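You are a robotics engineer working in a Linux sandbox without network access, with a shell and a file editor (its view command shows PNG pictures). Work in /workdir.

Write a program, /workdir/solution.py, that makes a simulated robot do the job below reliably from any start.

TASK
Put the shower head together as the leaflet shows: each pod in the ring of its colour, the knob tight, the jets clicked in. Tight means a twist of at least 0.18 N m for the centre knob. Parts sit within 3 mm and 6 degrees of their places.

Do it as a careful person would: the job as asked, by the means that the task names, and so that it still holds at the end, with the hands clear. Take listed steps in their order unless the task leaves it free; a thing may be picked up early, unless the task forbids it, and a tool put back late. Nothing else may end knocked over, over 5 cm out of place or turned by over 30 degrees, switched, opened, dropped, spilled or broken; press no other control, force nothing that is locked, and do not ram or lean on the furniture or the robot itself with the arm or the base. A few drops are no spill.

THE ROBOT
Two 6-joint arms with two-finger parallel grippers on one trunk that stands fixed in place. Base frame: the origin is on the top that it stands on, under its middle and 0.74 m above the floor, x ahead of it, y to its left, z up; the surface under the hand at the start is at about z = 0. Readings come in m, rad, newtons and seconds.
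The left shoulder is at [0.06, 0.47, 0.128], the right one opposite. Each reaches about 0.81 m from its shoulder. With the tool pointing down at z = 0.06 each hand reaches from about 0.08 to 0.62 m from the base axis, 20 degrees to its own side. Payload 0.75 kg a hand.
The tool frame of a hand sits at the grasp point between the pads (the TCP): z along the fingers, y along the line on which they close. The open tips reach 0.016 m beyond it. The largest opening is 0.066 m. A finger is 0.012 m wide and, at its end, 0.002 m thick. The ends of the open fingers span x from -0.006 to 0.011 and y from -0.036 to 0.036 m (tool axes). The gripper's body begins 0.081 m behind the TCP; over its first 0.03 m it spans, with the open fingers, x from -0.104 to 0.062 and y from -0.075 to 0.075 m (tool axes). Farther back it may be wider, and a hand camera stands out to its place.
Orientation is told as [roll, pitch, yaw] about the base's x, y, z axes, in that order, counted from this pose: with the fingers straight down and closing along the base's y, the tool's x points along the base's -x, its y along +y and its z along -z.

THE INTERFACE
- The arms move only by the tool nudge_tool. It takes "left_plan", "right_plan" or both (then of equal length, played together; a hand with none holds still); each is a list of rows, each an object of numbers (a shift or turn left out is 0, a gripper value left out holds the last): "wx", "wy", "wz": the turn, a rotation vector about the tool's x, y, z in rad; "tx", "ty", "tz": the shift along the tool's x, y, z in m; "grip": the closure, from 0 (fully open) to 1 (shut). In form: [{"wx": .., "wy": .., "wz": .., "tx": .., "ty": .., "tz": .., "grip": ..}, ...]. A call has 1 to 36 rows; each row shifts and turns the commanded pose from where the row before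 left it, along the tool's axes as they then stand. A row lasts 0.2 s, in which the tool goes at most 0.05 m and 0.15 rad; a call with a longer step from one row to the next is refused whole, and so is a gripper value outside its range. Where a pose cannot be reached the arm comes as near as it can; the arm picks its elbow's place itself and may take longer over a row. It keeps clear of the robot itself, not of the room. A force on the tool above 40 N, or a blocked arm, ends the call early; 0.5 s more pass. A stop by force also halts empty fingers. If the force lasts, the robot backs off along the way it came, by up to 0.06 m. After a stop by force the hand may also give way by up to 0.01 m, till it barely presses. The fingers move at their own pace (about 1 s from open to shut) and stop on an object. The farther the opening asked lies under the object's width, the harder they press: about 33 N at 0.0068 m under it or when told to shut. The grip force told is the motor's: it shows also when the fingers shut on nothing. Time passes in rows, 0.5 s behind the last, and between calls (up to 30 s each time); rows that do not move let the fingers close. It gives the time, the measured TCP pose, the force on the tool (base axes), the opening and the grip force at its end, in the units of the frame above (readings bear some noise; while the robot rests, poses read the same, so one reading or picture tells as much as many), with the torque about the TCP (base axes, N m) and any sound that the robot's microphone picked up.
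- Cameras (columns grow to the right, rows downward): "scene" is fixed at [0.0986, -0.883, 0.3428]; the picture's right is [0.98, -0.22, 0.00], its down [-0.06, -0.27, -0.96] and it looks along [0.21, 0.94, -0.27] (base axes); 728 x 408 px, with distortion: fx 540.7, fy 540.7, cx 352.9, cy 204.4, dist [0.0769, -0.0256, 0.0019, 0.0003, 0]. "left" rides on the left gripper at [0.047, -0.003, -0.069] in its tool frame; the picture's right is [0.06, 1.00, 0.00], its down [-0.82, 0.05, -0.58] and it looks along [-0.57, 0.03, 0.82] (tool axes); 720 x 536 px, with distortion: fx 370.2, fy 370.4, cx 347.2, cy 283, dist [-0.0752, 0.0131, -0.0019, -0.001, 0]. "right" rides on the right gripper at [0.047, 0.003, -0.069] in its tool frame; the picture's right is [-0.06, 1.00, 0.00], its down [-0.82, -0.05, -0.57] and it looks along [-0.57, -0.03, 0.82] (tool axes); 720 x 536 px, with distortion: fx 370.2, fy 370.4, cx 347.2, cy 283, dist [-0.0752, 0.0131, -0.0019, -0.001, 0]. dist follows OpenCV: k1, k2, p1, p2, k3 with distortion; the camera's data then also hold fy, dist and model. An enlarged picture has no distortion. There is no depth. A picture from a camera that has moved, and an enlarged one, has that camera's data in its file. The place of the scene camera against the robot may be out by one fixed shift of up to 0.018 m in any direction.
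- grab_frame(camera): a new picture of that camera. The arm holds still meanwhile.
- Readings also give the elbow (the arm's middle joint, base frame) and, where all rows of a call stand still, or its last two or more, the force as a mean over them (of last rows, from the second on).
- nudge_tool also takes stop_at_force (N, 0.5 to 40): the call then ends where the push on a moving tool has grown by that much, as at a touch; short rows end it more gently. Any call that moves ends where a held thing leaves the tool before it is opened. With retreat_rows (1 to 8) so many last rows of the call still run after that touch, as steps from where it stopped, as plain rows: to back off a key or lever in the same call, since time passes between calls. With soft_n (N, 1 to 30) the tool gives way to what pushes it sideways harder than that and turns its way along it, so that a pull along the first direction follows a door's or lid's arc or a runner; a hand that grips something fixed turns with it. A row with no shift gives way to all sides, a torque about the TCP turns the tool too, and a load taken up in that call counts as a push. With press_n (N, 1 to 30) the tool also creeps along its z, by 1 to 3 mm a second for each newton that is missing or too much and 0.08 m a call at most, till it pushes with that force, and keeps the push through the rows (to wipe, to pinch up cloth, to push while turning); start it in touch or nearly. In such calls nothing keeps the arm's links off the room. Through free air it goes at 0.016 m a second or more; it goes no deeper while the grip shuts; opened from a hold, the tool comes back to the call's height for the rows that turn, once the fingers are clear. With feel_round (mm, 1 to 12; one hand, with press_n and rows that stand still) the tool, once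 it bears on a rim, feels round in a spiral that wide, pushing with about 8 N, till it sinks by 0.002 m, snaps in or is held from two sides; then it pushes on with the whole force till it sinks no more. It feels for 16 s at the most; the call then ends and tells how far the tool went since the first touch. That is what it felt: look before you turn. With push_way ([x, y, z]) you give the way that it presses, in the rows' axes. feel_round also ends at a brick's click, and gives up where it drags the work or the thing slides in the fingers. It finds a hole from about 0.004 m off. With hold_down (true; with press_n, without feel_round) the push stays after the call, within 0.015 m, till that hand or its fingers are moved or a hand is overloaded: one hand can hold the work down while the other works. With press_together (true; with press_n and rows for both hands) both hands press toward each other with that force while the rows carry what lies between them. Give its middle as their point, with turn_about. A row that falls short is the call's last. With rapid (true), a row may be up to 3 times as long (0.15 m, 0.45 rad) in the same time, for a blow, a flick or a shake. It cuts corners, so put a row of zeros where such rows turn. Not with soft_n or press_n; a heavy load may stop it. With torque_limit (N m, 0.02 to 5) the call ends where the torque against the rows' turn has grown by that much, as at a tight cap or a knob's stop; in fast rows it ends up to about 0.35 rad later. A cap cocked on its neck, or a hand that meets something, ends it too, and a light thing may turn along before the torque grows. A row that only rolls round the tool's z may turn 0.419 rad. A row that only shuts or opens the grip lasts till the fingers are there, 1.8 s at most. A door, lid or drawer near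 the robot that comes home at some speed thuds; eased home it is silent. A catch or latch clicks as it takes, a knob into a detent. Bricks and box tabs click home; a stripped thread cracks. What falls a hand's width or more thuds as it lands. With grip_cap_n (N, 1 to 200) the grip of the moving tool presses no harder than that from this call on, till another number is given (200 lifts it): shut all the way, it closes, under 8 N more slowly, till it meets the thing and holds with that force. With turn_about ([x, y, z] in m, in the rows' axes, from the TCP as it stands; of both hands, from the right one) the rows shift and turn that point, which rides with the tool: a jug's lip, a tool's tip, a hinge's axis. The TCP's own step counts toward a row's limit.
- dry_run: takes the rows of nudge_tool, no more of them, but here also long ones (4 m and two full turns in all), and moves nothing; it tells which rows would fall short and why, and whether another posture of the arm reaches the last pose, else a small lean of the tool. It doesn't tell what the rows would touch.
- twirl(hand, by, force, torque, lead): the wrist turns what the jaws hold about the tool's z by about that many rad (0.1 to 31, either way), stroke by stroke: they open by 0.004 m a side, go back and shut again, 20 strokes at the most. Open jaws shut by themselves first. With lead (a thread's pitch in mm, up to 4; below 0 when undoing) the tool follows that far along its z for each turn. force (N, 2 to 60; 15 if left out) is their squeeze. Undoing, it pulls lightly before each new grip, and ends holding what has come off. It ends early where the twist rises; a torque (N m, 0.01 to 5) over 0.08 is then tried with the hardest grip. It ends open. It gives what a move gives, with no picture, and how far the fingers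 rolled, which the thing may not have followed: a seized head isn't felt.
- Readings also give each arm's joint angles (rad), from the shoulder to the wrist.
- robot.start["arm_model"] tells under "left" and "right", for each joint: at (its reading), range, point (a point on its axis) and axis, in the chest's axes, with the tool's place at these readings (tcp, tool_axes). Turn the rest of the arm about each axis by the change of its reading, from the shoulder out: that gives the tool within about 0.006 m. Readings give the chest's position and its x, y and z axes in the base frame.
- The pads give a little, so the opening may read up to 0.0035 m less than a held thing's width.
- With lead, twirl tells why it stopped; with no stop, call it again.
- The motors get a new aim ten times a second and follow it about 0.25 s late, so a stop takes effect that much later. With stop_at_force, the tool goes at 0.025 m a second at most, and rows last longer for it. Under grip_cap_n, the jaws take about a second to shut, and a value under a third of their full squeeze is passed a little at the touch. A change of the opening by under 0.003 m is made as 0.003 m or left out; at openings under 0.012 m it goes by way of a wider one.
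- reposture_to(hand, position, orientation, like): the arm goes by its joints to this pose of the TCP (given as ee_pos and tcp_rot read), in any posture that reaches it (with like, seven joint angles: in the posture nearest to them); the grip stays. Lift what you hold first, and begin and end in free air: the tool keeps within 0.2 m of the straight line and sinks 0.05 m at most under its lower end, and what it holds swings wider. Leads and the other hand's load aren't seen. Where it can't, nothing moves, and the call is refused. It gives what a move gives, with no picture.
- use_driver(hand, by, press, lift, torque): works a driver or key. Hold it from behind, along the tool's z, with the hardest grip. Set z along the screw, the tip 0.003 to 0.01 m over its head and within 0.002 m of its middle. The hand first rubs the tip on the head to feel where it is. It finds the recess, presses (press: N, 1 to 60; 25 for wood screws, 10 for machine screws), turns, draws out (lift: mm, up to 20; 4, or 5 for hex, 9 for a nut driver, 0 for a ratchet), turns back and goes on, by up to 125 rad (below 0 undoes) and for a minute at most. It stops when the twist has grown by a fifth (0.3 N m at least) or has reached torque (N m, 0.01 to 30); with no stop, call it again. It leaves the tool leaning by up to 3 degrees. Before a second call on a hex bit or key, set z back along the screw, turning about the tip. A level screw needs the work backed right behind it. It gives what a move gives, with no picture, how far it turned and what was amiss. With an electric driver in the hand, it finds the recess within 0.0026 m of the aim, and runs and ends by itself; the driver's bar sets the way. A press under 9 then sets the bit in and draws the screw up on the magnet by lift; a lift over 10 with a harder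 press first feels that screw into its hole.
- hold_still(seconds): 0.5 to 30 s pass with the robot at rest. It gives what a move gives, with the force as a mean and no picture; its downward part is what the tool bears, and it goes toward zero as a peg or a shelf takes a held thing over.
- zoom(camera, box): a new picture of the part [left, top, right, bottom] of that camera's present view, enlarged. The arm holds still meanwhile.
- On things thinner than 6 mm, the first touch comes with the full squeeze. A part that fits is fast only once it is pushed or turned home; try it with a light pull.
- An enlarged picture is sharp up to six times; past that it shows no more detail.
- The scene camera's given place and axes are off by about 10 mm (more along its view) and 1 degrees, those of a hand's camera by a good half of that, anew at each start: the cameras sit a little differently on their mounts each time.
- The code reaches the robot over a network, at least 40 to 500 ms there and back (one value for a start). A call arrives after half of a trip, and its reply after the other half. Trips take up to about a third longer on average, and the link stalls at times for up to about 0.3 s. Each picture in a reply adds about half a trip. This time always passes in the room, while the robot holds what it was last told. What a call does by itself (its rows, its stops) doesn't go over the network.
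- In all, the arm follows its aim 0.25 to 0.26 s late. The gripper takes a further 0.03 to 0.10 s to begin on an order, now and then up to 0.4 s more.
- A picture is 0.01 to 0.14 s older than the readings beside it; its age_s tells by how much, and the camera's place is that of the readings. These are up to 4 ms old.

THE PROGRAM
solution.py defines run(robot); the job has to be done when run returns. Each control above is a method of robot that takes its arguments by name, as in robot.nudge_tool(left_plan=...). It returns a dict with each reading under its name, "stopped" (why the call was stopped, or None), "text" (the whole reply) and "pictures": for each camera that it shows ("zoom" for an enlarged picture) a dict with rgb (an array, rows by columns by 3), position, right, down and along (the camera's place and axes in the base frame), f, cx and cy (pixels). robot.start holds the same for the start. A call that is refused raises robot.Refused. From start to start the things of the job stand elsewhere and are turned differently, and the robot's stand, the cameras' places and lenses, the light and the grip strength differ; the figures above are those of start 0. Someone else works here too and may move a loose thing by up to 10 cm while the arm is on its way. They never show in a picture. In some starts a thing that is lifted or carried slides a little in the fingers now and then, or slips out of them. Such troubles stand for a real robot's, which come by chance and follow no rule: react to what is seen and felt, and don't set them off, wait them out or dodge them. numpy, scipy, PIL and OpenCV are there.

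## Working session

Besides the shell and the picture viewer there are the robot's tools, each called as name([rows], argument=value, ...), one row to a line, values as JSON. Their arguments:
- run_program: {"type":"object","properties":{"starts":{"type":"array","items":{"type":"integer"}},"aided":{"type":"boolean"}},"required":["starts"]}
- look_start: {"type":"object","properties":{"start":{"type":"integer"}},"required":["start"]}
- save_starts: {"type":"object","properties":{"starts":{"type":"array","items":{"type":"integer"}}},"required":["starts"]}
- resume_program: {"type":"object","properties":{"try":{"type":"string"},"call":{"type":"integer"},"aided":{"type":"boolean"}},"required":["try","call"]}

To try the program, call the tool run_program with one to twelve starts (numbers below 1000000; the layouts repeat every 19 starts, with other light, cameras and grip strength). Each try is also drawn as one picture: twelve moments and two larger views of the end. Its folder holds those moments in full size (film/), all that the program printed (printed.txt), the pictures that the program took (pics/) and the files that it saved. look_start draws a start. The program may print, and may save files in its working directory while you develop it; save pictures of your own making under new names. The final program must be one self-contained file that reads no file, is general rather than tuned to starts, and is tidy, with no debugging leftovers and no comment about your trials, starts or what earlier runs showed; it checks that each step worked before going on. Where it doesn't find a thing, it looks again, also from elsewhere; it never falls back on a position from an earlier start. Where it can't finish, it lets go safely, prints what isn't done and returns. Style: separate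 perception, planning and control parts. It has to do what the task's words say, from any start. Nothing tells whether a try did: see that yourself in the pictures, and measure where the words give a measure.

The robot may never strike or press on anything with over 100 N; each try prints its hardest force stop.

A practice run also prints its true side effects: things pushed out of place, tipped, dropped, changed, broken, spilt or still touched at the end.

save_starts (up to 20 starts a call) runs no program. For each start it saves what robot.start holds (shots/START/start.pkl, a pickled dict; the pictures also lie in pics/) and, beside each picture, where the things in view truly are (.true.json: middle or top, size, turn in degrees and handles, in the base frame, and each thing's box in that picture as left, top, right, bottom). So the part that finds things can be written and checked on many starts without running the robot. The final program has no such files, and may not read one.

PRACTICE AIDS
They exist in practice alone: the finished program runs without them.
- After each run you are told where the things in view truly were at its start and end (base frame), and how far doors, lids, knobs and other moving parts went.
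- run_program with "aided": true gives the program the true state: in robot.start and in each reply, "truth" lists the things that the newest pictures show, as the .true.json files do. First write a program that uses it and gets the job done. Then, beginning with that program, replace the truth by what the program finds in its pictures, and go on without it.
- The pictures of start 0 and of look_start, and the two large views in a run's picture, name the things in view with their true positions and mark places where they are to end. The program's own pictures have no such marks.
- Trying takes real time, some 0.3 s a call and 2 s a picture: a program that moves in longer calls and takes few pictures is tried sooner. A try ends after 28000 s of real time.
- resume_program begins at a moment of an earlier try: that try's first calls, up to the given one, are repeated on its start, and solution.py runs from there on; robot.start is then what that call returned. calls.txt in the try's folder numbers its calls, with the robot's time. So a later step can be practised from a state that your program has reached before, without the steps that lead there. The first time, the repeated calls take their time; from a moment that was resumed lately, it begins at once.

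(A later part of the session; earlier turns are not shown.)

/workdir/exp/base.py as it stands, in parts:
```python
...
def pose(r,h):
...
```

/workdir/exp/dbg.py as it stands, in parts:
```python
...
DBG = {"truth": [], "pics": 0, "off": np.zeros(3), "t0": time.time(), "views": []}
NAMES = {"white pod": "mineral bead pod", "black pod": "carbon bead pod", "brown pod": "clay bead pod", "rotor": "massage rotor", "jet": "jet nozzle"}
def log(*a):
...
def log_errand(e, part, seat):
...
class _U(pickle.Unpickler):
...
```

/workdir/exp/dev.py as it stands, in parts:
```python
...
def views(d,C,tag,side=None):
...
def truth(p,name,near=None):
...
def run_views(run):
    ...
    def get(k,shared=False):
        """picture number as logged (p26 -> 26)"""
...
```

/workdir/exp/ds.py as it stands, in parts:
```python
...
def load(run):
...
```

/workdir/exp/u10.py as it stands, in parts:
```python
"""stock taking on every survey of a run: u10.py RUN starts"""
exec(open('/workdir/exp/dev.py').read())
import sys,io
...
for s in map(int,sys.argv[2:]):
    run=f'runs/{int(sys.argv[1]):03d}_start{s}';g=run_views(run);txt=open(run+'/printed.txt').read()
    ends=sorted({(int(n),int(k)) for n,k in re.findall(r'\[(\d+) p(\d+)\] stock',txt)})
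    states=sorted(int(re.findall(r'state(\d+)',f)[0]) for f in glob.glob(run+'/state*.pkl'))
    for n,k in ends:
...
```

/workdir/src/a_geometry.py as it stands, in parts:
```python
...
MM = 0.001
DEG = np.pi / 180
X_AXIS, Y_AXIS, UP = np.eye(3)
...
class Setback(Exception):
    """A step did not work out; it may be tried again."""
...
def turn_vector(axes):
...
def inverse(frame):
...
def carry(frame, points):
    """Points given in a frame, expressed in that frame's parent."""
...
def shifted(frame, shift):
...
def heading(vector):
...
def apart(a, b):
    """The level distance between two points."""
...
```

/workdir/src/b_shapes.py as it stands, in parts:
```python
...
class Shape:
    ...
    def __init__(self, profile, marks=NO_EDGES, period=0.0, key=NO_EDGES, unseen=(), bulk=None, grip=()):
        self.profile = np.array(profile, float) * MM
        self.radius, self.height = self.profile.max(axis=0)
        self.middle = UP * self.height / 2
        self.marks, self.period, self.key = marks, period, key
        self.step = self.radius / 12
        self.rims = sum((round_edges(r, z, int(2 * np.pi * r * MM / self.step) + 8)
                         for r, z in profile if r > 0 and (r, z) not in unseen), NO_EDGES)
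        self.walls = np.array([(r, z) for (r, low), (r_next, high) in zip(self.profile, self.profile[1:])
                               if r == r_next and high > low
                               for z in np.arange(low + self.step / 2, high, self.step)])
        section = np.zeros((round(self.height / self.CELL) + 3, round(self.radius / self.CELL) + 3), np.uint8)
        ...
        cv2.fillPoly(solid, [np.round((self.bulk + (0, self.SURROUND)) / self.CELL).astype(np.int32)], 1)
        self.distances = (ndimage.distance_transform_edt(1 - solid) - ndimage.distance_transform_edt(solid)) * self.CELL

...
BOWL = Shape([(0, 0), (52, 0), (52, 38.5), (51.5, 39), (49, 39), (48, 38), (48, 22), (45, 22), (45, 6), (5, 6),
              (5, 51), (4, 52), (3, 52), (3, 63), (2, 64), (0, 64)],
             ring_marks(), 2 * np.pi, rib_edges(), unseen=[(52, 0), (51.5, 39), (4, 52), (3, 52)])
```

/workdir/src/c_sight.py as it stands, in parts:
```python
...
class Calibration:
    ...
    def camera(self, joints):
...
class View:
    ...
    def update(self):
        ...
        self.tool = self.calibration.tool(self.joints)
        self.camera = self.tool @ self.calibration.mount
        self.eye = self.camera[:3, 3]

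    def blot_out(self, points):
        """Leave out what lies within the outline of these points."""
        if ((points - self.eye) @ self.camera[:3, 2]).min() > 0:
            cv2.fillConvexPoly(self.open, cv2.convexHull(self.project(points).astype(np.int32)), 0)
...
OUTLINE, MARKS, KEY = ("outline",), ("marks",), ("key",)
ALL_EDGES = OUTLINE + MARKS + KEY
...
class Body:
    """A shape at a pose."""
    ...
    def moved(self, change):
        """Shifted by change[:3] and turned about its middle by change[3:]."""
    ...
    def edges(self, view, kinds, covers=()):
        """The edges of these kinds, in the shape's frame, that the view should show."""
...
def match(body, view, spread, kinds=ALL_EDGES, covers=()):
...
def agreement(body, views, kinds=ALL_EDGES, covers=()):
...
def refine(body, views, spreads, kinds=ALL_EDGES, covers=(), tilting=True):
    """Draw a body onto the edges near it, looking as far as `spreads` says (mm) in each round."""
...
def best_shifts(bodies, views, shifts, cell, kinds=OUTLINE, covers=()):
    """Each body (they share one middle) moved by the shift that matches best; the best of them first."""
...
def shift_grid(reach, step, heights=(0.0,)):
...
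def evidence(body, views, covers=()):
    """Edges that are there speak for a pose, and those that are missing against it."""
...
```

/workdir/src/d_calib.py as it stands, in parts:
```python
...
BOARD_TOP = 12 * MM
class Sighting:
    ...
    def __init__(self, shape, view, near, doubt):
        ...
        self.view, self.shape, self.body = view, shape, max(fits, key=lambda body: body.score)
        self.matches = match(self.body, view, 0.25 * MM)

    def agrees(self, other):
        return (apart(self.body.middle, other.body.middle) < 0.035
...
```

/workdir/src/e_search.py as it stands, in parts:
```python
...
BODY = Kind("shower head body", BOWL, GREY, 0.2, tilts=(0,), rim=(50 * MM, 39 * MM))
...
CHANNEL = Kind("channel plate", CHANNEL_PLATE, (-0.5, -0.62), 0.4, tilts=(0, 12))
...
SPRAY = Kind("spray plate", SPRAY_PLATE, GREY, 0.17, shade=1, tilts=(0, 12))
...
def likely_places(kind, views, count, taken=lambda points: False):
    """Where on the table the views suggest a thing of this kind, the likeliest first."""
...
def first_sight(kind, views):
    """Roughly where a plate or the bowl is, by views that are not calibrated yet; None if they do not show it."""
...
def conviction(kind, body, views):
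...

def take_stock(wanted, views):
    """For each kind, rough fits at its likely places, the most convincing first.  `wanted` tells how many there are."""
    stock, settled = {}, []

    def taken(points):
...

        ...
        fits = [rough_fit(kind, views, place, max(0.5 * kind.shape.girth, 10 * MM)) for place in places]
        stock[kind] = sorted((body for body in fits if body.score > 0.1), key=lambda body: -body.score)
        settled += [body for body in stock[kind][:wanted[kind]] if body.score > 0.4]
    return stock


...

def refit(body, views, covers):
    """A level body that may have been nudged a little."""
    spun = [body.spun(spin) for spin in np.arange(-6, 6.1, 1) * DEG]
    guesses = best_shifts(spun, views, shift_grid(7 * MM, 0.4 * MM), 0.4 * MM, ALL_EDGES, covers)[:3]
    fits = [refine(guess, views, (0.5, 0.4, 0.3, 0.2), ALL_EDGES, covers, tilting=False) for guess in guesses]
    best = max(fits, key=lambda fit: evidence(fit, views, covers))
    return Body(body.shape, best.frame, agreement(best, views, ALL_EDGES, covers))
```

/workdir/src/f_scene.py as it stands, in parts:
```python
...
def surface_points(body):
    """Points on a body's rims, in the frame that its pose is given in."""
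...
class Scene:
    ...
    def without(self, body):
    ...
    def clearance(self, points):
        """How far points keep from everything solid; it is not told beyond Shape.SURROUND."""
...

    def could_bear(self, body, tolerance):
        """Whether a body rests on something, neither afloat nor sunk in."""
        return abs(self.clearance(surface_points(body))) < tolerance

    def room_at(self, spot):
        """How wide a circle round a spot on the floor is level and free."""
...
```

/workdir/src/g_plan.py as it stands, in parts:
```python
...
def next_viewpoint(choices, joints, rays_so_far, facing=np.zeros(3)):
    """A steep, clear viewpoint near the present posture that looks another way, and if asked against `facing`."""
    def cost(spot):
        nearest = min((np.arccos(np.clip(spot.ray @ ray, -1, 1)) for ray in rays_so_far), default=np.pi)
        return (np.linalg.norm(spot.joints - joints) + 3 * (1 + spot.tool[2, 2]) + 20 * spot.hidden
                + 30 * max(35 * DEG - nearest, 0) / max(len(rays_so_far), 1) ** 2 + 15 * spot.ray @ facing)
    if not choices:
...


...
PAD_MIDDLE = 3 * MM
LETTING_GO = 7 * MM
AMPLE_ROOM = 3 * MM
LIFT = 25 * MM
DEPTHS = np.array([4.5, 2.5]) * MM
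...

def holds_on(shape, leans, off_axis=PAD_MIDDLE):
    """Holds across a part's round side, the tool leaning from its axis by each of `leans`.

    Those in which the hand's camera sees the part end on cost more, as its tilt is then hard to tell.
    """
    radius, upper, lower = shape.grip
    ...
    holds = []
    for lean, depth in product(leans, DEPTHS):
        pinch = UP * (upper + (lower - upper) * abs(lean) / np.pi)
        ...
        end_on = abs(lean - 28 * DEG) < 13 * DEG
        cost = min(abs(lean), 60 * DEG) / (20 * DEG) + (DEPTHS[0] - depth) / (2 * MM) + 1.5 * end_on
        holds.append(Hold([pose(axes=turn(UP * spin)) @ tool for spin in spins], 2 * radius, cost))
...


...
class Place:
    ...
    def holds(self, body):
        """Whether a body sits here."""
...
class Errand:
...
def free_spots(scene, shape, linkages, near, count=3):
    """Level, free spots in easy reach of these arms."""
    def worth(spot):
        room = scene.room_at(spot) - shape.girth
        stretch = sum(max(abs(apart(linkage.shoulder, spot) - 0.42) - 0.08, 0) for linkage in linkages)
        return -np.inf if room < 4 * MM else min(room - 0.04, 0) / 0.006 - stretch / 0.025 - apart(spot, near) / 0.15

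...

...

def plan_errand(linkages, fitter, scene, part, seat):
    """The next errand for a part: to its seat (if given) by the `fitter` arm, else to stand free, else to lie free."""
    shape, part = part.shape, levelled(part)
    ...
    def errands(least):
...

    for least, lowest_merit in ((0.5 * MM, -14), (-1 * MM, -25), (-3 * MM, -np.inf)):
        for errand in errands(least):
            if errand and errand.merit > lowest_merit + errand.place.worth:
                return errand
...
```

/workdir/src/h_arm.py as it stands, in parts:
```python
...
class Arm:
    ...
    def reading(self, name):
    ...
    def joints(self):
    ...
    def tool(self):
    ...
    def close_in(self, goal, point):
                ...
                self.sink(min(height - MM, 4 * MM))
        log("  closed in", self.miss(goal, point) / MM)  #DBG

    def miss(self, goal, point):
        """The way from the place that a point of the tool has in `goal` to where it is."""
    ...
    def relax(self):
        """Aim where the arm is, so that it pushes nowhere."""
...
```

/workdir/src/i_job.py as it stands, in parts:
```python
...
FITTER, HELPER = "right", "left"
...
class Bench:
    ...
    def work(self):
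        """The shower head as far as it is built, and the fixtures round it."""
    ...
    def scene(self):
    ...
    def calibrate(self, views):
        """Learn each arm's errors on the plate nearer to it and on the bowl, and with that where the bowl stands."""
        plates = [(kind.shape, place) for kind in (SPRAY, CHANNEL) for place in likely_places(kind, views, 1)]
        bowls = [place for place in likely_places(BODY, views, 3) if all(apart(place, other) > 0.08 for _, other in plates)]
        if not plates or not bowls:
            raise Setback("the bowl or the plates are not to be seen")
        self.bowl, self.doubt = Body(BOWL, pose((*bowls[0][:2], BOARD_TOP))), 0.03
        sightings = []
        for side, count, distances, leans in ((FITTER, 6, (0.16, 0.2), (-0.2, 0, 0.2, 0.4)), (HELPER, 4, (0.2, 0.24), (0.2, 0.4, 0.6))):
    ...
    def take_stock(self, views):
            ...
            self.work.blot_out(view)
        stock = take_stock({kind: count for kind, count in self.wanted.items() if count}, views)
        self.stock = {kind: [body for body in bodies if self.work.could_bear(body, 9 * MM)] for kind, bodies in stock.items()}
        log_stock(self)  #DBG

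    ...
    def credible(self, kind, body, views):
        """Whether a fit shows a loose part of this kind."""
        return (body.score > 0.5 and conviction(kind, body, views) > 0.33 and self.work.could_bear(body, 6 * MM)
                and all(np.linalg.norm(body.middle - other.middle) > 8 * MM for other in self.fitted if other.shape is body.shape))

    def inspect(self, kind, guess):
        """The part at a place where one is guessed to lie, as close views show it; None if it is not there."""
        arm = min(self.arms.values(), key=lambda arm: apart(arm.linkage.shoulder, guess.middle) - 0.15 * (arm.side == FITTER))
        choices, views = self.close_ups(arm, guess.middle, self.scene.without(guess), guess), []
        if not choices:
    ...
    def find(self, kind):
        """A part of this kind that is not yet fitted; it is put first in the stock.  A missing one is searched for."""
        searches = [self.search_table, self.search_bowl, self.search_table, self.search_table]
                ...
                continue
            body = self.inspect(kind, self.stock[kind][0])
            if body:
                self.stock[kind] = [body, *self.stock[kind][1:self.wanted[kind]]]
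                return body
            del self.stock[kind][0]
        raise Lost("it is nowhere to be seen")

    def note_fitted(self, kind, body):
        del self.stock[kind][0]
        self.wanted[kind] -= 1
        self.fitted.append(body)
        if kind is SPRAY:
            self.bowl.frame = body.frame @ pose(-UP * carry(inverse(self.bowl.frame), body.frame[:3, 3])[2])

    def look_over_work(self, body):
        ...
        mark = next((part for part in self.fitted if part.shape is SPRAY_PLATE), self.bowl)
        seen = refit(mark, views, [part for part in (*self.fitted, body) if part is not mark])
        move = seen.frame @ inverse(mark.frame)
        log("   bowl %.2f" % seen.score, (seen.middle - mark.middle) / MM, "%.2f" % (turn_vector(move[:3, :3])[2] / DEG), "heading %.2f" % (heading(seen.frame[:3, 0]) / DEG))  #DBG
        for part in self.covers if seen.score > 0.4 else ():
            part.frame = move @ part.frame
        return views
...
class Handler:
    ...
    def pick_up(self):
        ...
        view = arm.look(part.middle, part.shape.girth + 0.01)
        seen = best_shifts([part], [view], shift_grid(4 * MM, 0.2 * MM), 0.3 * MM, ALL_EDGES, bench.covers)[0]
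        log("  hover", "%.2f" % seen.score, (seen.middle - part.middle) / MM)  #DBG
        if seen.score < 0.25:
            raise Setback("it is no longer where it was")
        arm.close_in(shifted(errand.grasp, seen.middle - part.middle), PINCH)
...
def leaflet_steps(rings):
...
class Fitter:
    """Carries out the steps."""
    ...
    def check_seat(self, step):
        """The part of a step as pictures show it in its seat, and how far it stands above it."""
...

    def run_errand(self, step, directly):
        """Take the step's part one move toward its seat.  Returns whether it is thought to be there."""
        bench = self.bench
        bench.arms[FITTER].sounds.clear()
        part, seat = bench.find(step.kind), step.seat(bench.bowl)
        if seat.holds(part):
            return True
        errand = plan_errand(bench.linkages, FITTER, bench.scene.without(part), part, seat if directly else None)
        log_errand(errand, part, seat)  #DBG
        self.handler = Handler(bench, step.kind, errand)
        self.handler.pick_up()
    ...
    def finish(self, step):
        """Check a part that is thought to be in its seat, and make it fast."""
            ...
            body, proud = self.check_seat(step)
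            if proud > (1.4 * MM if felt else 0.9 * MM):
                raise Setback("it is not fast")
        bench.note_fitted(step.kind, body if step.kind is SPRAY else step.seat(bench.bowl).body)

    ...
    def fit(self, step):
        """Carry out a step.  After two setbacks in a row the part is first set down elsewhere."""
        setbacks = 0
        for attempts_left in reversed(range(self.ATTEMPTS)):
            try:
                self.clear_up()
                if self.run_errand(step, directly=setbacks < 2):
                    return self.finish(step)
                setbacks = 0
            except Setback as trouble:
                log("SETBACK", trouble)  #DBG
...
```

```bash
cd /workdir && cp -r src src_018 && python - <<'E'
def sub(p,a,b):
    s=open(p).read();assert s.count(a)==1,(p,a,s.count(a));open(p,'w').write(s.replace(a,b))
C,D,E,F,G,H,I=['src/%s.py'%n for n in('c_sight','d_calib','e_search','f_scene','g_plan','h_arm','i_job')]
sub('src/b_shapes.py','''self.distances = (ndimage.distance_transform_edt(1 - solid) - ndimage.distance_transform_edt(solid)) * self.CELL''',
 '''self.distances = np.float32(ndimage.distance_transform_edt(1 - solid) - ndimage.distance_transform_edt(solid)) * self.CELL''')
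sub(C,'''        self.camera = self.tool @ self.calibration.mount
        self.eye = self.camera[:3, 3]
''','''        self.camera = self.tool @ self.calibration.mount

    @property
    def eye(self):
        return self.camera[:3, 3]
''')
sub(D,'''        self.matches = match(self.body, view, 0.25 * MM)
''','''        self.matches = match(self.body, view, 0.25 * MM)
        view.layers.clear()
''')
sub(E,'''def take_stock(wanted, views):
    """For each kind, rough fits at its likely places, the most convincing first.  `wanted` tells how many there are."""
''','''def take_stock(wanted, views, footing):
    """For each kind, rough fits at its likely places, the most convincing first.

    `wanted` tells how many there are, and `footing` how well a body would rest where it is, from 0 to 1.
    """
''')
sub(E,'''        stock[kind] = sorted((body for body in fits if body.score > 0.1), key=lambda body: -body.score)
        settled += [body for body in stock[kind][:wanted[kind]] if body.score > 0.4]
''','''        stock[kind] = []
        for body in sorted((Body(fit.shape, fit.frame, fit.score * footing(fit)) for fit in fits), key=lambda body: -body.score):
            if body.score > 0.08 and all(apart(body.middle, other.middle) > kind.shape.girth for other in stock[kind]):
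                stock[kind].append(body)
        settled += [body for body in stock[kind][:wanted[kind]] if body.score > 0.35]
''')
sub(E,'''def refit(body, views, covers):
    """A level body that may have been nudged a little."""
    spun = [body.spun(spin) for spin in np.arange(-6, 6.1, 1) * DEG]
    guesses = best_shifts(spun, views, shift_grid(7 * MM, 0.4 * MM), 0.4 * MM, ALL_EDGES, covers)[:3]
    fits = [refine(guess, views, (0.5, 0.4, 0.3, 0.2), ALL_EDGES, covers, tilting=False) for guess in guesses]
    best = max(fits, key=lambda fit: evidence(fit, views, covers))
    return Body(body.shape, best.frame, agreement(best, views, ALL_EDGES, covers))
''','''def refit(body, view, covers):
    """A level body that may have been nudged a little."""
    spins = np.arange(-6, 6.1, 1) * DEG if len(body.edges(view, MARKS + KEY, covers)) > 8 else [0]
    guesses = best_shifts([body.spun(spin) for spin in spins], [view], shift_grid(7 * MM, 0.4 * MM), 0.4 * MM, ALL_EDGES, covers)
    fits = [refine(guess, [view], (0.5, 0.4, 0.3, 0.2), ALL_EDGES, covers, tilting=False) for guess in guesses[:3]]
    best = max(fits, key=lambda fit: evidence(fit, [view], covers))
    return Body(body.shape, best.frame, agreement(best, [view], ALL_EDGES, covers))


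def align_on(landmark, views, covers):
    """Correct the views' cameras till they agree on where a level body stands.  Returns the move that it has made."""
    fits = [(view, refit(landmark, view, covers)) for view in views]
    fits = [(view, fit) for view, fit in fits if fit.score > 0.4]
    changes = [np.r_[fit.middle - landmark.middle, turn_vector(fit.frame[:3, :3] @ landmark.frame[:3, :3].T)] for _, fit in fits]
    agreed = landmark.moved(np.mean(changes or [np.zeros(6)], axis=0)).frame
    log("   bowl", " ".join("%.2f %s" % (fit.score, change / ([MM] * 3 + [DEG] * 3)) for (_, fit), change in zip(fits, changes)), "heading %.2f" % (heading(agreed[:3, 0]) / DEG))  #DBG
    for view, fit in fits:
        view.camera = agreed @ inverse(fit.frame) @ view.camera
    return agreed @ inverse(landmark.frame)
''')
sub(F,'''    def could_bear(self, body, tolerance):
        """Whether a body rests on something, neither afloat nor sunk in."""
        return abs(self.clearance(surface_points(body))) < tolerance
''','''    def footing(self, body):
        """How nearly a body rests on something, neither afloat nor sunk in, from 0 to 1."""
        return 1 / (1 + ((self.clearance(surface_points(body)) - MM) / (5.5 * MM)) ** 4)
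''')
sub(G,'''    """A steep, clear viewpoint near the present posture that looks another way, and if asked against `facing`."""''',
'''    """A steep, clear, easy viewpoint near the present posture that looks another way, and if asked against `facing`."""''')
sub(G,'''+ 3 * (1 + spot.tool[2, 2]) + 20 * spot.hidden
''','''+ 3 * (1 + spot.tool[2, 2]) + 20 * spot.hidden + 5 * max(0.7 - spot.joints[2], 0)
''')
sub(G,'''def holds_on(shape, leans, off_axis=PAD_MIDDLE):
    """Holds across a part's round side, the tool leaning from its axis by each of `leans`.

    Those in which the hand's camera sees the part end on cost more, as its tilt is then hard to tell.
    """''','''def holds_on(shape, leans, spots_on_pad=SPOTS_ON_PAD):
    """Holds across a part's round side, the tool leaning from its axis by each of `leans`.

    Those in which the hand's camera sees the part end on cost more, as its tilt is then hard to tell.
    """''')
sub(G,'''    for lean, depth in product(leans, DEPTHS):''','''    for lean, depth, off_axis in product(leans, DEPTHS, spots_on_pad):''')
sub(G,'''(DEPTHS[0] - depth) / (2 * MM) + 1.5 * end_on''','''(DEPTHS[0] - depth + abs(off_axis - PAD_MIDDLE)) / (2 * MM) + 1.5 * end_on''')
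sub(G,'''LETTING_GO = 7 * MM
''','''SPOTS_ON_PAD = PAD_MIDDLE + np.array([0, -2.2, 2.2]) * MM
LETTING_GO = 7 * MM
''')
s=open(G).read();s=s.replace('[0], 0)','[0], [0])');open(G,'w').write(s)
sub(G,'''    """Level, free spots in easy reach of these arms."""
    def worth(spot):
        room = scene.room_at(spot) - shape.girth
''','''    """Level, free spots in easy reach of these arms, near a point but not at it."""
    def worth(spot):
        room = scene.room_at(spot) - shape.girth if apart(spot, near) > 0.025 else 0
''')
sub(G,'''def plan_errand(linkages, fitter, scene, part, seat):
    """The next errand for a part: to its seat (if given) by the `fitter` arm, else to stand free, else to lie free."""''',
'''def plan_errand(linkages, fitter, scene, part, seat, relays):
    """The next errand for a part: to its seat (if given) by the `fitter` arm, else to stand free, else to lie free.

    The more `relays` the part has been through, the poorer a way to its seat is accepted.
    """''')
sub(G,'''((0.5 * MM, -14), (-1 * MM, -25), (-3 * MM, -np.inf)):
        for errand in errands(least):
            if errand and errand.merit > lowest_merit + errand.place.worth:''','''((0.5 * MM, -14), (-1 * MM, -25), (-3 * MM, -np.inf)):
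        for errand in errands(least):
            if errand and errand.merit > lowest_merit + (4 - 5 * relays if errand.place is seat else errand.place.worth):''')
sub(H,'''        log("  closed in", self.miss(goal, point) / MM)  #DBG
''','''        log("  closed in", self.miss(goal, point) / MM, self.reading("force"))  #DBG
        if self.reading("force")[2] > self.TOUCH:
            self.relax()
''')
sub(I,'''        plates = [(kind.shape, place) for kind in (SPRAY, CHANNEL) for place in likely_places(kind, views, 1)]
        bowls = [place for place in likely_places(BODY, views, 3) if all(apart(place, other) > 0.08 for _, other in plates)]
        if not plates or not bowls:
            raise Setback("the bowl or the plates are not to be seen")
        self.bowl, self.doubt = Body(BOWL, pose((*bowls[0][:2], BOARD_TOP))), 0.03
''','''        places = {kind.shape: first_sight(kind, views) for kind in (BODY, SPRAY, CHANNEL)}
        plates = [(shape, place) for shape, place in places.items() if place is not None and shape is not BOWL]
        if not plates or places[BOWL] is None:
            raise Setback("the bowl or the plates are not to be seen")
        self.bowl, self.doubt = Body(BOWL, pose((*places[BOWL][:2], BOARD_TOP))), 0.03
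''')
sub(I,'''        stock = take_stock({kind: count for kind, count in self.wanted.items() if count}, views)
        self.stock = {kind: [body for body in bodies if self.work.could_bear(body, 9 * MM)] for kind, bodies in stock.items()}
''','''        self.stock = take_stock({kind: count for kind, count in self.wanted.items() if count}, views, self.work.footing)
''')
sub(I,'''body.score > 0.5 and conviction(kind, body, views) > 0.33 and self.work.could_bear(body, 6 * MM)''','''body.score > 0.43 and conviction(kind, body, views) > 0.36 and self.work.footing(body) > 0.5''')
sub(I,'''    def inspect(self, kind, guess):
        """The part at a place where one is guessed to lie, as close views show it; None if it is not there."""
        arm = min(self.arms.values(), key=lambda arm: apart(arm.linkage.shoulder, guess.middle) - 0.15 * (arm.side == FITTER))
''','''    def nearer_arm(self, body):
        return min(self.arms.values(), key=lambda arm: apart(arm.linkage.shoulder, body.middle) - 0.15 * (arm.side == FITTER))

    def inspect(self, arm, kind, guess):
        """The part at a place where one is guessed to lie, as close views show it; None if it is not there."""
''')
sub(I,'''        """A part of this kind that is not yet fitted; it is put first in the stock.  A missing one is searched for."""''',
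'''        """A part of this kind that is not yet fitted, and the arm that saw it.

        It is put first in the stock.  A missing one is searched for.
        """''')
sub(I,'''            body = self.inspect(kind, self.stock[kind][0])
            if body:
                self.stock[kind] = [body, *self.stock[kind][1:self.wanted[kind]]]
                return body
''','''            arm = self.nearer_arm(self.stock[kind][0])
            body = self.inspect(arm, kind, self.stock[kind][0])
            if body:
                self.stock[kind] = [body, *self.stock[kind][1:self.wanted[kind]]]
                return body, arm
''')
sub(I,'''        seen = refit(mark, views, [part for part in (*self.fitted, body) if part is not mark])
        move = seen.frame @ inverse(mark.frame)
        log("   bowl %.2f" % seen.score, (seen.middle - mark.middle) / MM, "%.2f" % (turn_vector(move[:3, :3])[2] / DEG), "heading %.2f" % (heading(seen.frame[:3, 0]) / DEG))  #DBG
        for part in self.covers if seen.score > 0.4 else ():
''','''        move = align_on(mark, views, [part for part in (*self.fitted, body) if part is not mark])
        for part in self.covers:
''')
sub(I,'''    def run_errand(self, step, directly):
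        """Take the step's part one move toward its seat.  Returns whether it is thought to be there."""
        bench = self.bench
        bench.arms[FITTER].sounds.clear()
        part, seat = bench.find(step.kind), step.seat(bench.bowl)
        if seat.holds(part):
            return True
        errand = plan_errand(bench.linkages, FITTER, bench.scene.without(part), part, seat if directly else None)
        log_errand(errand, part, seat)  #DBG
''','''    def run_errand(self, step, directly, relays):
        """Take the step's part one move toward its seat.  Returns whether it is thought to be there.

        The arm that is to take the part looks at it for itself, since the two arms do not see quite alike.
        """
        def plan_for(part):
            return plan_errand(bench.linkages, FITTER, bench.scene.without(part), part, seat if directly else None, relays)

        bench = self.bench
        bench.arms[FITTER].sounds.clear()
        (part, seen_by), seat = bench.find(step.kind), step.seat(bench.bowl)
        if seat.holds(part):
            return True
        errand = plan_for(part)
        if errand.side != seen_by.side:
            part = bench.stock[step.kind][0] = bench.inspect(bench.arms[errand.side], step.kind, part) or part
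            errand = plan_for(part)
        log_errand(errand, part, seat)  #DBG
''')
sub(I,'''        setbacks = 0
        for attempts_left''','''        setbacks = relays = 0
        for attempts_left''')
sub(I,'''directly=setbacks < 2):
                    return self.finish(step)
                setbacks = 0
''','''setbacks < 2, relays):
                    return self.finish(step)
                setbacks, relays = 0, relays + 1
''')
sub(I,'''        seen = best_shifts([part], [view], shift_grid(4 * MM, 0.2 * MM), 0.3 * MM, ALL_EDGES, bench.covers)[0]
        log("  hover", "%.2f" % seen.score, (seen.middle - part.middle) / MM)  #DBG
        if seen.score < 0.25:''','''        seen = best_shifts([part], [view], shift_grid(4 * MM, 0.2 * MM), 0.3 * MM, ALL_EDGES, bench.covers)[0]
        closer = refine(seen, [view], (0.7, 0.5, 0.3), ALL_EDGES, bench.covers)
        log("  hover", "%.2f %.2f" % (seen.score, agreement(closer, [view], ALL_EDGES, bench.covers)), (seen.middle - part.middle) / MM, (closer.middle - seen.middle) / MM)  #DBG
        if seen.score < 0.3 and (agreement(closer, [view], ALL_EDGES, bench.covers) < 0.5 or apart(closer.middle, seen.middle) > 2 * MM):''')
E
grep -n "view.eye\b.*=\|\.eye =" src/*.py | head -3; grep -n "holds_on(" src/*.py
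cat > exp/u11.py <<'E'
"""replay the seat checks of a run: u11.py RUN starts"""
exec(open('/workdir/exp/dev.py').read())
import sys,io
class R: _n=0
DBG['robot']=R()
for s in map(int,sys.argv[2:]):
    run=f'runs/{int(sys.argv[1]):03d}_start{s}';g=run_views(run);txt=open(run+'/printed.txt').read()
    states=sorted(int(re.findall(r'state(\d+)',f)[0]) for f in glob.glob(run+'/state*.pkl'))
    for n,k,old,tr,off in re.findall(r'\[(\d+) p(\d+)\] seat check .* score (\S+) .*truth off (.*)\n.*off seat (.*)',txt):
        n,k=int(n),int(k)
        b=_U(open(f'{run}/state{max([x for x in states if x<n])}.pkl','rb')).load()
        step=leaflet_steps(b.rings)[len(b.fitted)];V=[g(k-1),g(k)];it=iter(V)
        b.close_ups=lambda *a,**k:None;b.add_view=lambda arm,views,*a:views.append(next(it))
        L=[];log=lambda *a:L.append(' '.join(map(str,a)));log_fit=lambda tag,kind,body,c:L.append('%s %.2f'%(kind.name,body.score))
        try: Fitter(b).check_seat(step)
        except Setback: L.append('FAIL')
        t=truth(V[1].p,NAMES.get(step.kind.name,step.kind.name),step.seat(b.bowl).body.middle)
        print(s,k,re.sub(' +',' ',' '.join(L).replace('-0. ','').replace(' 0. ','')+' || old %s %s z %s'%(old,off,t and t['centre'][2])),flush=True)
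E
(python exp/u11.py 18 13 > /tmp/a & python exp/u11.py 18 2 > /tmp/b; wait); cat /tmp/a /tmp/b
```

```text
src/g_plan.py:114:def holds_on(shape, leans, spots_on_pad=SPOTS_ON_PAD):
src/g_plan.py:254:        onward = max(merits(linkage, scene, body, hold, LETTING_GO, -MM).max() for hold in holds_on(shape, RIGHTING_LEANS))
src/g_plan.py:265:    seating = holds_on(shape, [0], [0]) if shape is KNOB else holds_on(shape, SEATING_LEANS)
src/g_plan.py:272:            yield best_errand(side, linkages[side], scene, part, holds_on(shape, ANY_LEANS), standing_places(shape, spots[side]), least)
src/g_plan.py:275:            yield best_errand(side, linkages[side], scene, part, holds_on(shape, ANY_LEANS) + holds_by_the_ends(shape), places, least)
src/g_plan.py:313:    joints = linkage.joints(body.frame @ holds_on(body.shape, [0], [0])[0].tools[0])
13 51  bowl 0.73 [-0.71 -0.33 -0.58 -0.26] 0.68 [-0.94 -0.52 -0.19 -0.09] heading 0.92 flow limiter 0.70 off seat [-0.05 -0.08 -0.09] 0.50 || old 0.67 [-0.44 -0.31 0.21] 0.98 z 0.026
13 58  bowl 0.68 [-0.04 0.07 0.26 -0.05] 0.68 [-0.32 0.21 0.26 0.19] heading 0.95 white pod 0.70 off seat [-0.58 -0.6 0.36] 1.17 || old 0.68 [-0.42 -0.71 0.12] 1.37 z 0.026
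13 147  bowl 0.69 [ 0.65 0.46 -0.3 0.1 ] 0.67 [ 0.8 -0.44 0.02 0.01] heading 1.00 black pod 0.69 off seat [-0.42 -0.14 0.1 ] 0.36 || old 0.47 [-0.24 -0.97 -0.12] 1.35 z 0.026
13 160  bowl 0.69 [ 0.44 0.82 -0.15 1.04] 0.64 [-1.24 -1.53 1.26 0.97] heading 1.54 brown pod 0.76 off seat [ 0.63 -0.35 0.15] 1.91 || old 0.47 [ 1. -0.95 2.06] 4.10 z 0.026
13 164  bowl 0.69 [0.5 0.75 0.33 0.01 0.01 1.08] 0.62 [-1.23 -1.09 1.21 1.11] heading 1.62 brown pod 0.79 off seat [0.5 0.11 0.07] 0.32 || old 0.35 [-0.26 -1.39 2.4 ] 0.95 z 0.026
13 168  bowl 0.70 [0.39 0.64 0.26 0.01 0.01 1.12] 0.69 [0.21 0.54 0.44 1.12] heading 1.65 brown pod 0.77 off seat [ 0.58 0.03 -0.03] 0.63 || old 0.75 [ 0.67 0.08 -0.04] 0.65 z 0.026
13 182  bowl 0.73 [ 0.18 -0.24 -0.37 -0.01 -0.01 -0.79] 0.72 [-0.18 -0.85 -0.43 -0.51] heading 0.94 channel plate 0.77 off seat [-0.28 -0.25 0.59] 0.12 || old 0.61 [-0.39 -0.45 0.67] 0.39 z 0.042
13 189  bowl 0.72 [-0.11 -0.14 0.54 0.62] 0.67 [-0.71 -0.8 0.61 0.52] heading 1.20 rotor 0.53 off seat [0.6 0.67 0.61] 0.27 || old 0.48 [1.16 0.89 1.46] 0.23 z 0.044
13 197  bowl 0.56 [-0.09 0.69 -0.29 0.51] 0.59 [-0.05 0.17 -0.33 -1.01] heading 1.08 spray plate 0.59 off seat [-0.11 -0.26 -0.22] 0.82 || old 0.75 [-0.03 -0.03 -0.36] 0.17 z 0.058
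13 204  bowl 0.82 [ 0.66 -0.13 0.49 -0.49] 0.79 [ 0.7 0.45 1.21 0.01 -0.24] heading 1.42 centre knob 0.73 off seat [ 0.2 -0.25 5.49] 0.70 || old 0.54 [ 0.33 -0.04 6.37] 1.16 z 0.079
13 206  bowl 0.84 [ 0.52 -0.58 0.67 -0.01 -0.64] 0.89 [ 0.15 -1.18 0.04 -0.01 -0.8 ] heading 0.56 centre knob 0.60 off seat [ 0.4 0.28 -0.51] 0.48 || old 0.46 [ 0.52 1.17 -0.25] 1.89 z 0.073
13 213  bowl 0.88 [-0.2 -0.07 -0.01 0.01 0.09] 0.83 [ 0.38 0.35 0.84 0.01 0.24] heading 0.67 jet 0.69 off seat [ 0.29 -0.4 1.03] 1.76 || old 0.52 [-0.07 -0.75 1.83] 3.07 z 0.06
13 215  bowl 0.87 [-0.02 -0.2 -0.1 0.03] 0.85 [ 0.16 -0.02 0.35 0.15] heading 0.65 jet 0.67 off seat [ 0.08 -0.02 -0.14] 0.32 || old 0.63 [-0.07 -0.37 0.18] 0.11 z 0.059
13 222  bowl 0.86 [-0.79 0.6 -0.47 0.25] 0.81 [-1. 0.47 -0.84 0.01 0.23] heading 0.92 jet 0.72 off seat [ 1. -0.35 0.7 ] 2.69 || old 0.73 [ 0.51 -0.23 0.81] 0.82 z 0.06
13 224  bowl 0.87 [ 0.49 0.15 0.46 0.01 -0.05] 0.84 [ 0.24 0.34 0.01 -0.12] heading 0.85 jet 0.70 off seat [ 0.17 0.06 -0.2 ] 0.23 || old 0.68 [ 0.2 0.18 -0.23] 0.47 z 0.059
13 231  bowl 0.88 [ 0.38 0.15 0.44 0.01 0.03] 0.83 [ 0.63 -0.14 1.16 0.01 0.16] heading 1.01 jet 0.75 off seat [0.34 0.07 0.92] 1.19 || old 0.75 [0.25 0.07 0.89] 1.04 z 0.06
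13 233  bowl 0.88 [-0.23 -0.23 -0.11 -0.08] 0.85 [-0.13 -0.24 0.14 0.01 0.04] heading 1.01 jet 0.75 off seat [ 0.51 0.27 -0.24] 1.81 || old 0.76 [ 0.52 0.37 -0.33] 2.08 z 0.059
13 240  bowl 0.90 [ 0.21 0.41 -0.71 0.01 -0.03] 0.78 [ 0.42 -0.32 0.1 -0.01 0.13] heading 1.06 jet 0.70 off seat [-0.09 0.58 0.77] 0.91 || old 0.73 [-0.01 0.78 0.65] 1.45 z 0.06
13 242  bowl 0.89 [-0.44 -0.48 -0.08 0.01 -0.12] 0.85 [-0.37 -0.3 0.57 0.01 -0.03] heading 0.95 jet 0.65 off seat [-0.06 0.23 -0.27] 1.04 || old 0.62 [-0.16 0.21 -0.27] 0.98 z 0.059
2 54  bowl 0.69 [-0.43 -0.4 -0.03 -0.01 -0.31] 0.68 [-0.57 -0.15 -0.03 -0.39] heading -1.35 flow limiter 0.66 off seat [0.33 0.21 0.02] 0.28 || old 0.66 [ 0.33 0.12 -0.22] 0.41 z 0.026
2 61  bowl 0.69 [-0.39 -0.33 0.31 -0.01 -0.1 ] 0.66 [-0.66 -0.31 0.05 -0.16] heading -1.47 white pod 0.66 off seat [-0.34 -0.58 0.24] 0.84 || old 0.64 [-0.16 -0.7 0.02] 0.95 z 0.026
2 73  bowl 0.68 [-0.1 -0.23 -0.18 0.01 -0.17] 0.63 [ 0.77 0.31 0.28 -0.01 -0.26] heading -1.67 black pod 0.67 off seat [-0.03 -0.39 -0.15] 0.55 || old 0.63 [ 0.05 -1.13 1.12] 0.89 z 0.026
2 80  bowl 0.66 [ 0.23 0.44 -0.12 -0.01 -0.44] 0.65 [ 0.87 0.43 0.02 -0.01 -0.51] heading -1.98 brown pod 0.75 off seat [-0.37 0.09 0.27] 1.67 || old 0.73 [-0.64 0.14 0.91] 2.34 z 0.026
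2 94  bowl 0.69 [-0.04 -0.38 -0.46 0.01 0.24] 0.72 [-0.41 -0.23 -0.98 -0.9 ] heading -2.26 channel plate 0.66 off seat [-0.42 -0.02 0.52] 0.69 || old 0.76 [-0.43 -0.05 0.92] 0.36 z 0.042
2 106  bowl 0.69 [ 0.11 0.48 -0.2 0.16] 0.69 [ 0.44 0.55 -0.42 0.16] heading -1.51 rotor 0.51 off seat [0.47 0.96 0.84] 0.38 || old 0.52 [0.44 0.98 0.82] 0.35 z 0.044
2 114  bowl 0.42 [ 0.46 0.24 -0.21 0.22] heading -1.18 spray plate 0.73 off seat [0.08 0.23 4.04] 3.56 FAIL || old 0.73 [0.54 0.48 3.83] 3.55 z 0.061
2 122  bowl 0.61 [ 0.2 -0.12 -0.11 0.05] 0.54 [ 0.71 0.11 0.73 0.5 ] heading -1.13 spray plate 0.78 off seat [ 0.42 -0.19 0.48] 0.74 || old 0.76 [ 0.2 -0.18 0.52] 0.23 z 0.058
2 129  bowl 0.81 [-0.21 0.81 0.34 0.01 0.46] 0.83 [-0.11 0.31 0.27 0.01 0.53] heading -0.81 centre knob 0.71 off seat [0.14 0.36 6.59] 0.56 || old 0.63 [0.05 0.31 6.65] 0.20 z 0.079
2 131  bowl 0.86 [-0.58 -0.45 -0.26] 0.87 [-0.46 0.13 -0.09 0.01 -0.3 ] heading -1.19 centre knob 0.65 off seat [0.22 0.13 0.6 ] 0.63 || old 0.59 [ 0.15 -0.02 0.6 ] 0.89 z 0.073
2 138  bowl 0.85 [-0.1 -0.88 -0.33 -0.4 ] 0.87 [-0.26 -0.72 -0.36 -0.01 -0.4 ] heading -1.63 jet 0.66 off seat [0.07 0.1 2.12] 0.27 || old 0.64 [0.03 0.04 2.3 ] 0.35 z 0.06
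2 140  bowl 0.87 [ 0.07 0.07 -0.09 0.04] 0.85 [ 0.14 0.06 0.14 0.14] heading -1.54 jet 0.72 off seat [-0.25 -0.08 0.61] 0.80 || old 0.71 [-0.25 -0.15 0.72] 0.85 z 0.059
2 147  bowl 0.85 [ 0.75 0.68 -0.3 0.44] 0.86 [ 0.85 0.54 -0.63 0.01 0.43] heading -1.11 jet 0.70 off seat [ 0.04 -0.11 2.16] 0.21 || old 0.68 [-0.04 -0.06 2.21] 0.30 z 0.06
2 149  bowl 0.86 [-0.06 0.21 0.17 0.01 ] 0.86 [ 0.01 -0.02 -0.29 -0.04] heading -1.15 jet 0.71 off seat [ 0.05 -0.07 0.96] 0.11 || old 0.67 [-0.06 0.02 1.05] 0.74 z 0.059
2 156  bowl 0.87 [-0.05 -0.3 -0.17 0.01 0.01] 0.80 [-0.09 -0.25 0.23 -0.01 -0.11] heading -1.22 jet 0.73 off seat [0.15 0.28 1.93] 1.01 || old 0.73 [0.19 0.26 1.9 ] 1.05 z 0.06
2 158  bowl 0.87 [-0.24 -0.25 -0.53 0.01 0.09] 0.84 [-0.05 -0.33 0.09 -0.01 0.18] heading -1.09 jet 0.76 off seat [0.2 0.17 0.67] 0.78 || old 0.77 [0.17 0.18 0.66] 0.68 z 0.059
2 165  bowl 0.89 [ 0.05 0.04 -0.01 -0.01] 0.81 [0.25 0.04 0.63 0.01 0.05] heading -1.05 jet 0.73 off seat [-0.39 -0.05 1.74] 0.40 || old 0.68 [-0.25 -0.06 1.78] 0.46 z 0.06
2 167  bowl 0.88 [-0.47 -0.15 -0.44 -0.01 -0.03] 0.87 [-0.22 0.03 -0.46 -0.04] heading -1.13 jet 0.74 off seat [-0.08 0.08 0.83] 0.37 || old 0.75 [-0.03 0.01 0.63] 0.29 z 0.059
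```

```bash
cd /workdir && cat > exp/sub.py <<'E'
def sub(p,a,b):
    s=open(p).read();assert s.count(a)==1,(p,a,s.count(a));open(p,'w').write(s.replace(a,b))
A,B,C,D,E,F,G,H,I=['/workdir/src/%s.py'%n for n in('a_geometry','b_shapes','c_sight','d_calib','e_search','f_scene','g_plan','h_arm','i_job')]
E
python - <<'X'
exec(open('exp/sub.py').read())
sub(E,'''    agreed = landmark.moved(np.mean(changes or [np.zeros(6)], axis=0)).frame
''','''    agreed = landmark.moved(np.mean(changes or [np.zeros(6)], axis=0))
''')
sub(E,'heading(agreed[:3, 0])','heading(agreed.frame[:3, 0])')
sub(E,'''        view.camera = agreed @ inverse(fit.frame) @ view.camera
    return agreed @ inverse(landmark.frame)''','''        view.camera = shifted(view.camera, agreed.middle - fit.middle)
    return agreed.frame @ inverse(landmark.frame)''')
sub(I,'''    def note_fitted(self, kind, body):
        del self.stock[kind][0]
        self.wanted[kind] -= 1
        self.fitted.append(body)
        if kind is SPRAY:
            self.bowl.frame = body.frame @ pose(-UP * carry(inverse(self.bowl.frame), body.frame[:3, 3])[2])
''','''    def note_fitted(self, kind, seat, seen):
        """Once the spray plate hides the bowl, all else is placed by where that plate is seen."""
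        del self.stock[kind][0]
        self.wanted[kind] -= 1
        self.fitted.append(seat)
        if kind is SPRAY:
            self.shift_work(seen.frame @ inverse(seat.frame))

    def shift_work(self, move):
        for part in self.covers:
            part.frame = move @ part.frame
''')
sub(I,'''        move = align_on(mark, views, [part for part in (*self.fitted, body) if part is not mark])
        for part in self.covers:
            part.frame = move @ part.frame
''','''        self.shift_work(align_on(mark, views, [part for part in (*self.fitted, body) if part is not mark]))
''')
sub(I,'''bench.note_fitted(step.kind, body if step.kind is SPRAY else step.seat(bench.bowl).body)''','''bench.note_fitted(step.kind, step.seat(bench.bowl).body, body)''')
sub(I,'else 0.9 * MM','else 0.75 * MM')
X
(python exp/u11.py 18 13 8 > /tmp/a & python exp/u11.py 18 2 15 > /tmp/b; wait); cat /tmp/a /tmp/b | grep -v jet | sed 's/bowl.*heading//'
```

```text
13 51   0.92 flow limiter 0.70 off seat [-0.03 -0.01 0.02] 0.76 || old 0.67 [-0.44 -0.31 0.21] 0.98 z 0.026
13 58   0.95 white pod 0.70 off seat [-0.45 -0.63 0.21] 1.13 || old 0.68 [-0.42 -0.71 0.12] 1.37 z 0.026
13 147   1.00 black pod 0.69 off seat [-0.43 -0.16 0.16] 0.36 || old 0.47 [-0.24 -0.97 -0.12] 1.35 z 0.026
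13 160   1.54 brown pod 0.76 off seat [ 0.65 -0.38 0.21] 1.99 || old 0.47 [ 1. -0.95 2.06] 4.10 z 0.026
13 164   1.62 brown pod 0.79 off seat [0.49 0.11 0.04] 0.32 || old 0.35 [-0.26 -1.39 2.4 ] 0.95 z 0.026
13 168   1.65 brown pod 0.77 off seat [ 0.58 0.03 -0.03] 0.63 || old 0.75 [ 0.67 0.08 -0.04] 0.65 z 0.026
13 182   0.94 channel plate 0.79 off seat [-0.3 -0.27 0.61] 0.12 || old 0.61 [-0.39 -0.45 0.67] 0.39 z 0.042
13 189   1.20 rotor 0.53 off seat [0.61 0.64 0.62] 0.13 || old 0.48 [1.16 0.89 1.46] 0.23 z 0.044
13 197   1.08 spray plate 0.79 off seat [-0.08 -0.22 -0.23] 0.24 || old 0.75 [-0.03 -0.03 -0.36] 0.17 z 0.058
13 204   1.42 centre knob 0.73 off seat [ 0.2 -0.25 5.49] 0.70 || old 0.54 [ 0.33 -0.04 6.37] 1.16 z 0.079
13 206   0.56 centre knob 0.60 off seat [ 0.4 0.28 -0.51] 0.48 || old 0.46 [ 0.52 1.17 -0.25] 1.89 z 0.073
8 51   -0.50 flow limiter 0.70 off seat [-0.42 -0.14 0.03] 0.84 || old 0.68 [-0.27 -0.16 0.09] 0.58 z 0.026
8 63   -0.16 white pod 0.71 off seat [ 0.03 -0.21 -0.01] 0.28 || old 0.70 [ 0.06 -0.27 -0.07] 0.42 z 0.026
8 70   -0.44 black pod 0.76 off seat [0.17 0.28 0.14] 0.96 || old 0.75 [0.22 0.16 0.28] 0.74 z 0.026
8 94   -0.97 brown pod 0.79 off seat [-0.2 -0.69 0.03] 0.82 || old 0.77 [-0.35 -0.84 0.34] 1.33 z 0.026
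8 108   -0.54 channel plate 0.81 off seat [0.11 0.34 0.47] 0.17 || old 0.79 [0.11 0.37 0.67] 0.07 z 0.042
8 115   -1.10 rotor 0.63 off seat [0.33 0.34 0.35] 0.11 || old 0.61 [0.33 0.43 0.2 ] 0.24 z 0.044
8 123   -1.68 spray plate 0.80 off seat [-0.17 0.19 0.27] 0.40 || old 0.88 [-0.24 0.17 0.32] 0.09 z 0.058
8 130   -1.68 centre knob 0.71 off seat [ 0.2 -0.43 6.33] 0.47 || old 0.71 [ 0.24 -0.46 6.34] 0.54 z 0.079
8 132   -1.85 centre knob 0.66 off seat [ 0.36 -0.27 0.3 ] 0.44 || old 0.65 [ 0.41 -0.31 0.33] 0.53 z 0.073
2 54   -1.35 flow limiter 0.67 off seat [ 0.34 0.19 -0.05] 0.28 || old 0.66 [ 0.33 0.12 -0.22] 0.41 z 0.026
2 61   -1.47 white pod 0.66 off seat [-0.36 -0.58 0.26] 0.85 || old 0.64 [-0.16 -0.7 0.02] 0.95 z 0.026
2 73   -1.67 black pod 0.66 off seat [-0.04 -0.41 -0.09] 0.51 || old 0.63 [ 0.05 -1.13 1.12] 0.89 z 0.026
2 80   -1.98 brown pod 0.76 off seat [-0.26 -0.15 0.19] 0.81 || old 0.73 [-0.64 0.14 0.91] 2.34 z 0.026
2 94   -2.26 channel plate 0.78 off seat [-0.44 -0.04 0.58] 0.22 || old 0.76 [-0.43 -0.05 0.92] 0.36 z 0.042
2 106   -1.51 rotor 0.51 off seat [0.47 0.96 0.84] 0.36 || old 0.52 [0.44 0.98 0.82] 0.35 z 0.044
2 114   -1.18 spray plate 0.73 off seat [0.08 0.23 4.04] 3.56 FAIL || old 0.73 [0.54 0.48 3.83] 3.55 z 0.061
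2 122   -1.13 spray plate 0.81 off seat [ 0.42 -0.16 0.43] 0.58 || old 0.76 [ 0.2 -0.18 0.52] 0.23 z 0.058
2 129   -0.81 centre knob 0.71 off seat [0.14 0.35 6.59] 0.57 || old 0.63 [0.05 0.31 6.65] 0.20 z 0.079
2 131   -1.19 centre knob 0.65 off seat [0.22 0.13 0.6 ] 0.63 || old 0.59 [ 0.15 -0.02 0.6 ] 0.89 z 0.073
15 56   -0.30 flow limiter 0.67 off seat [ 0.47 -0.31 -0.09] 0.75 || old 0.67 [ 0.48 -0.29 -0.08] 0.77 z 0.026
15 63   -0.16 white pod 0.66 off seat [ 0.64 -0.4 0.14] 1.13 || old 0.65 [ 0.67 -0.42 0.11] 1.16 z 0.026
15 78   -0.41 black pod 0.72 off seat [0.02 0.09 0.14] 1.34 || old 0.71 [-0.03 0.24 -0.04] 1.40 z 0.026
15 85   -0.94 brown pod 0.77 off seat [-0.7 0.11 0.1 ] 1.00 || old 0.71 [-0.83 0.6 0.41] 2.61 z 0.026
15 99   -0.93 channel plate 0.78 off seat [0.29 0.11 0.65] 0.26 || old 0.73 [0.3 0.1 0.92] 0.13 z 0.042
15 111   -0.80 rotor 0.51 off seat [0.38 0.76 0.79] 0.39 || old 0.48 [0.42 0.89 0.56] 0.38 z 0.044
15 119   -0.10 spray plate 0.80 off seat [0.2 0.19 0.47] 0.14 || old 0.81 [0.2 0.15 0.51] 0.03 z 0.058
15 126   -0.44 centre knob 0.73 off seat [-0.43 -0.11 6.4 ] 0.96 || old 0.72 [-0.31 -0.08 6.36] 0.86 z 0.079
15 128   -0.80 centre knob 0.63 off seat [0.24 0.34 0.44] 0.82 || old 0.64 [0.22 0.33 0.45] 0.78 z 0.073
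```

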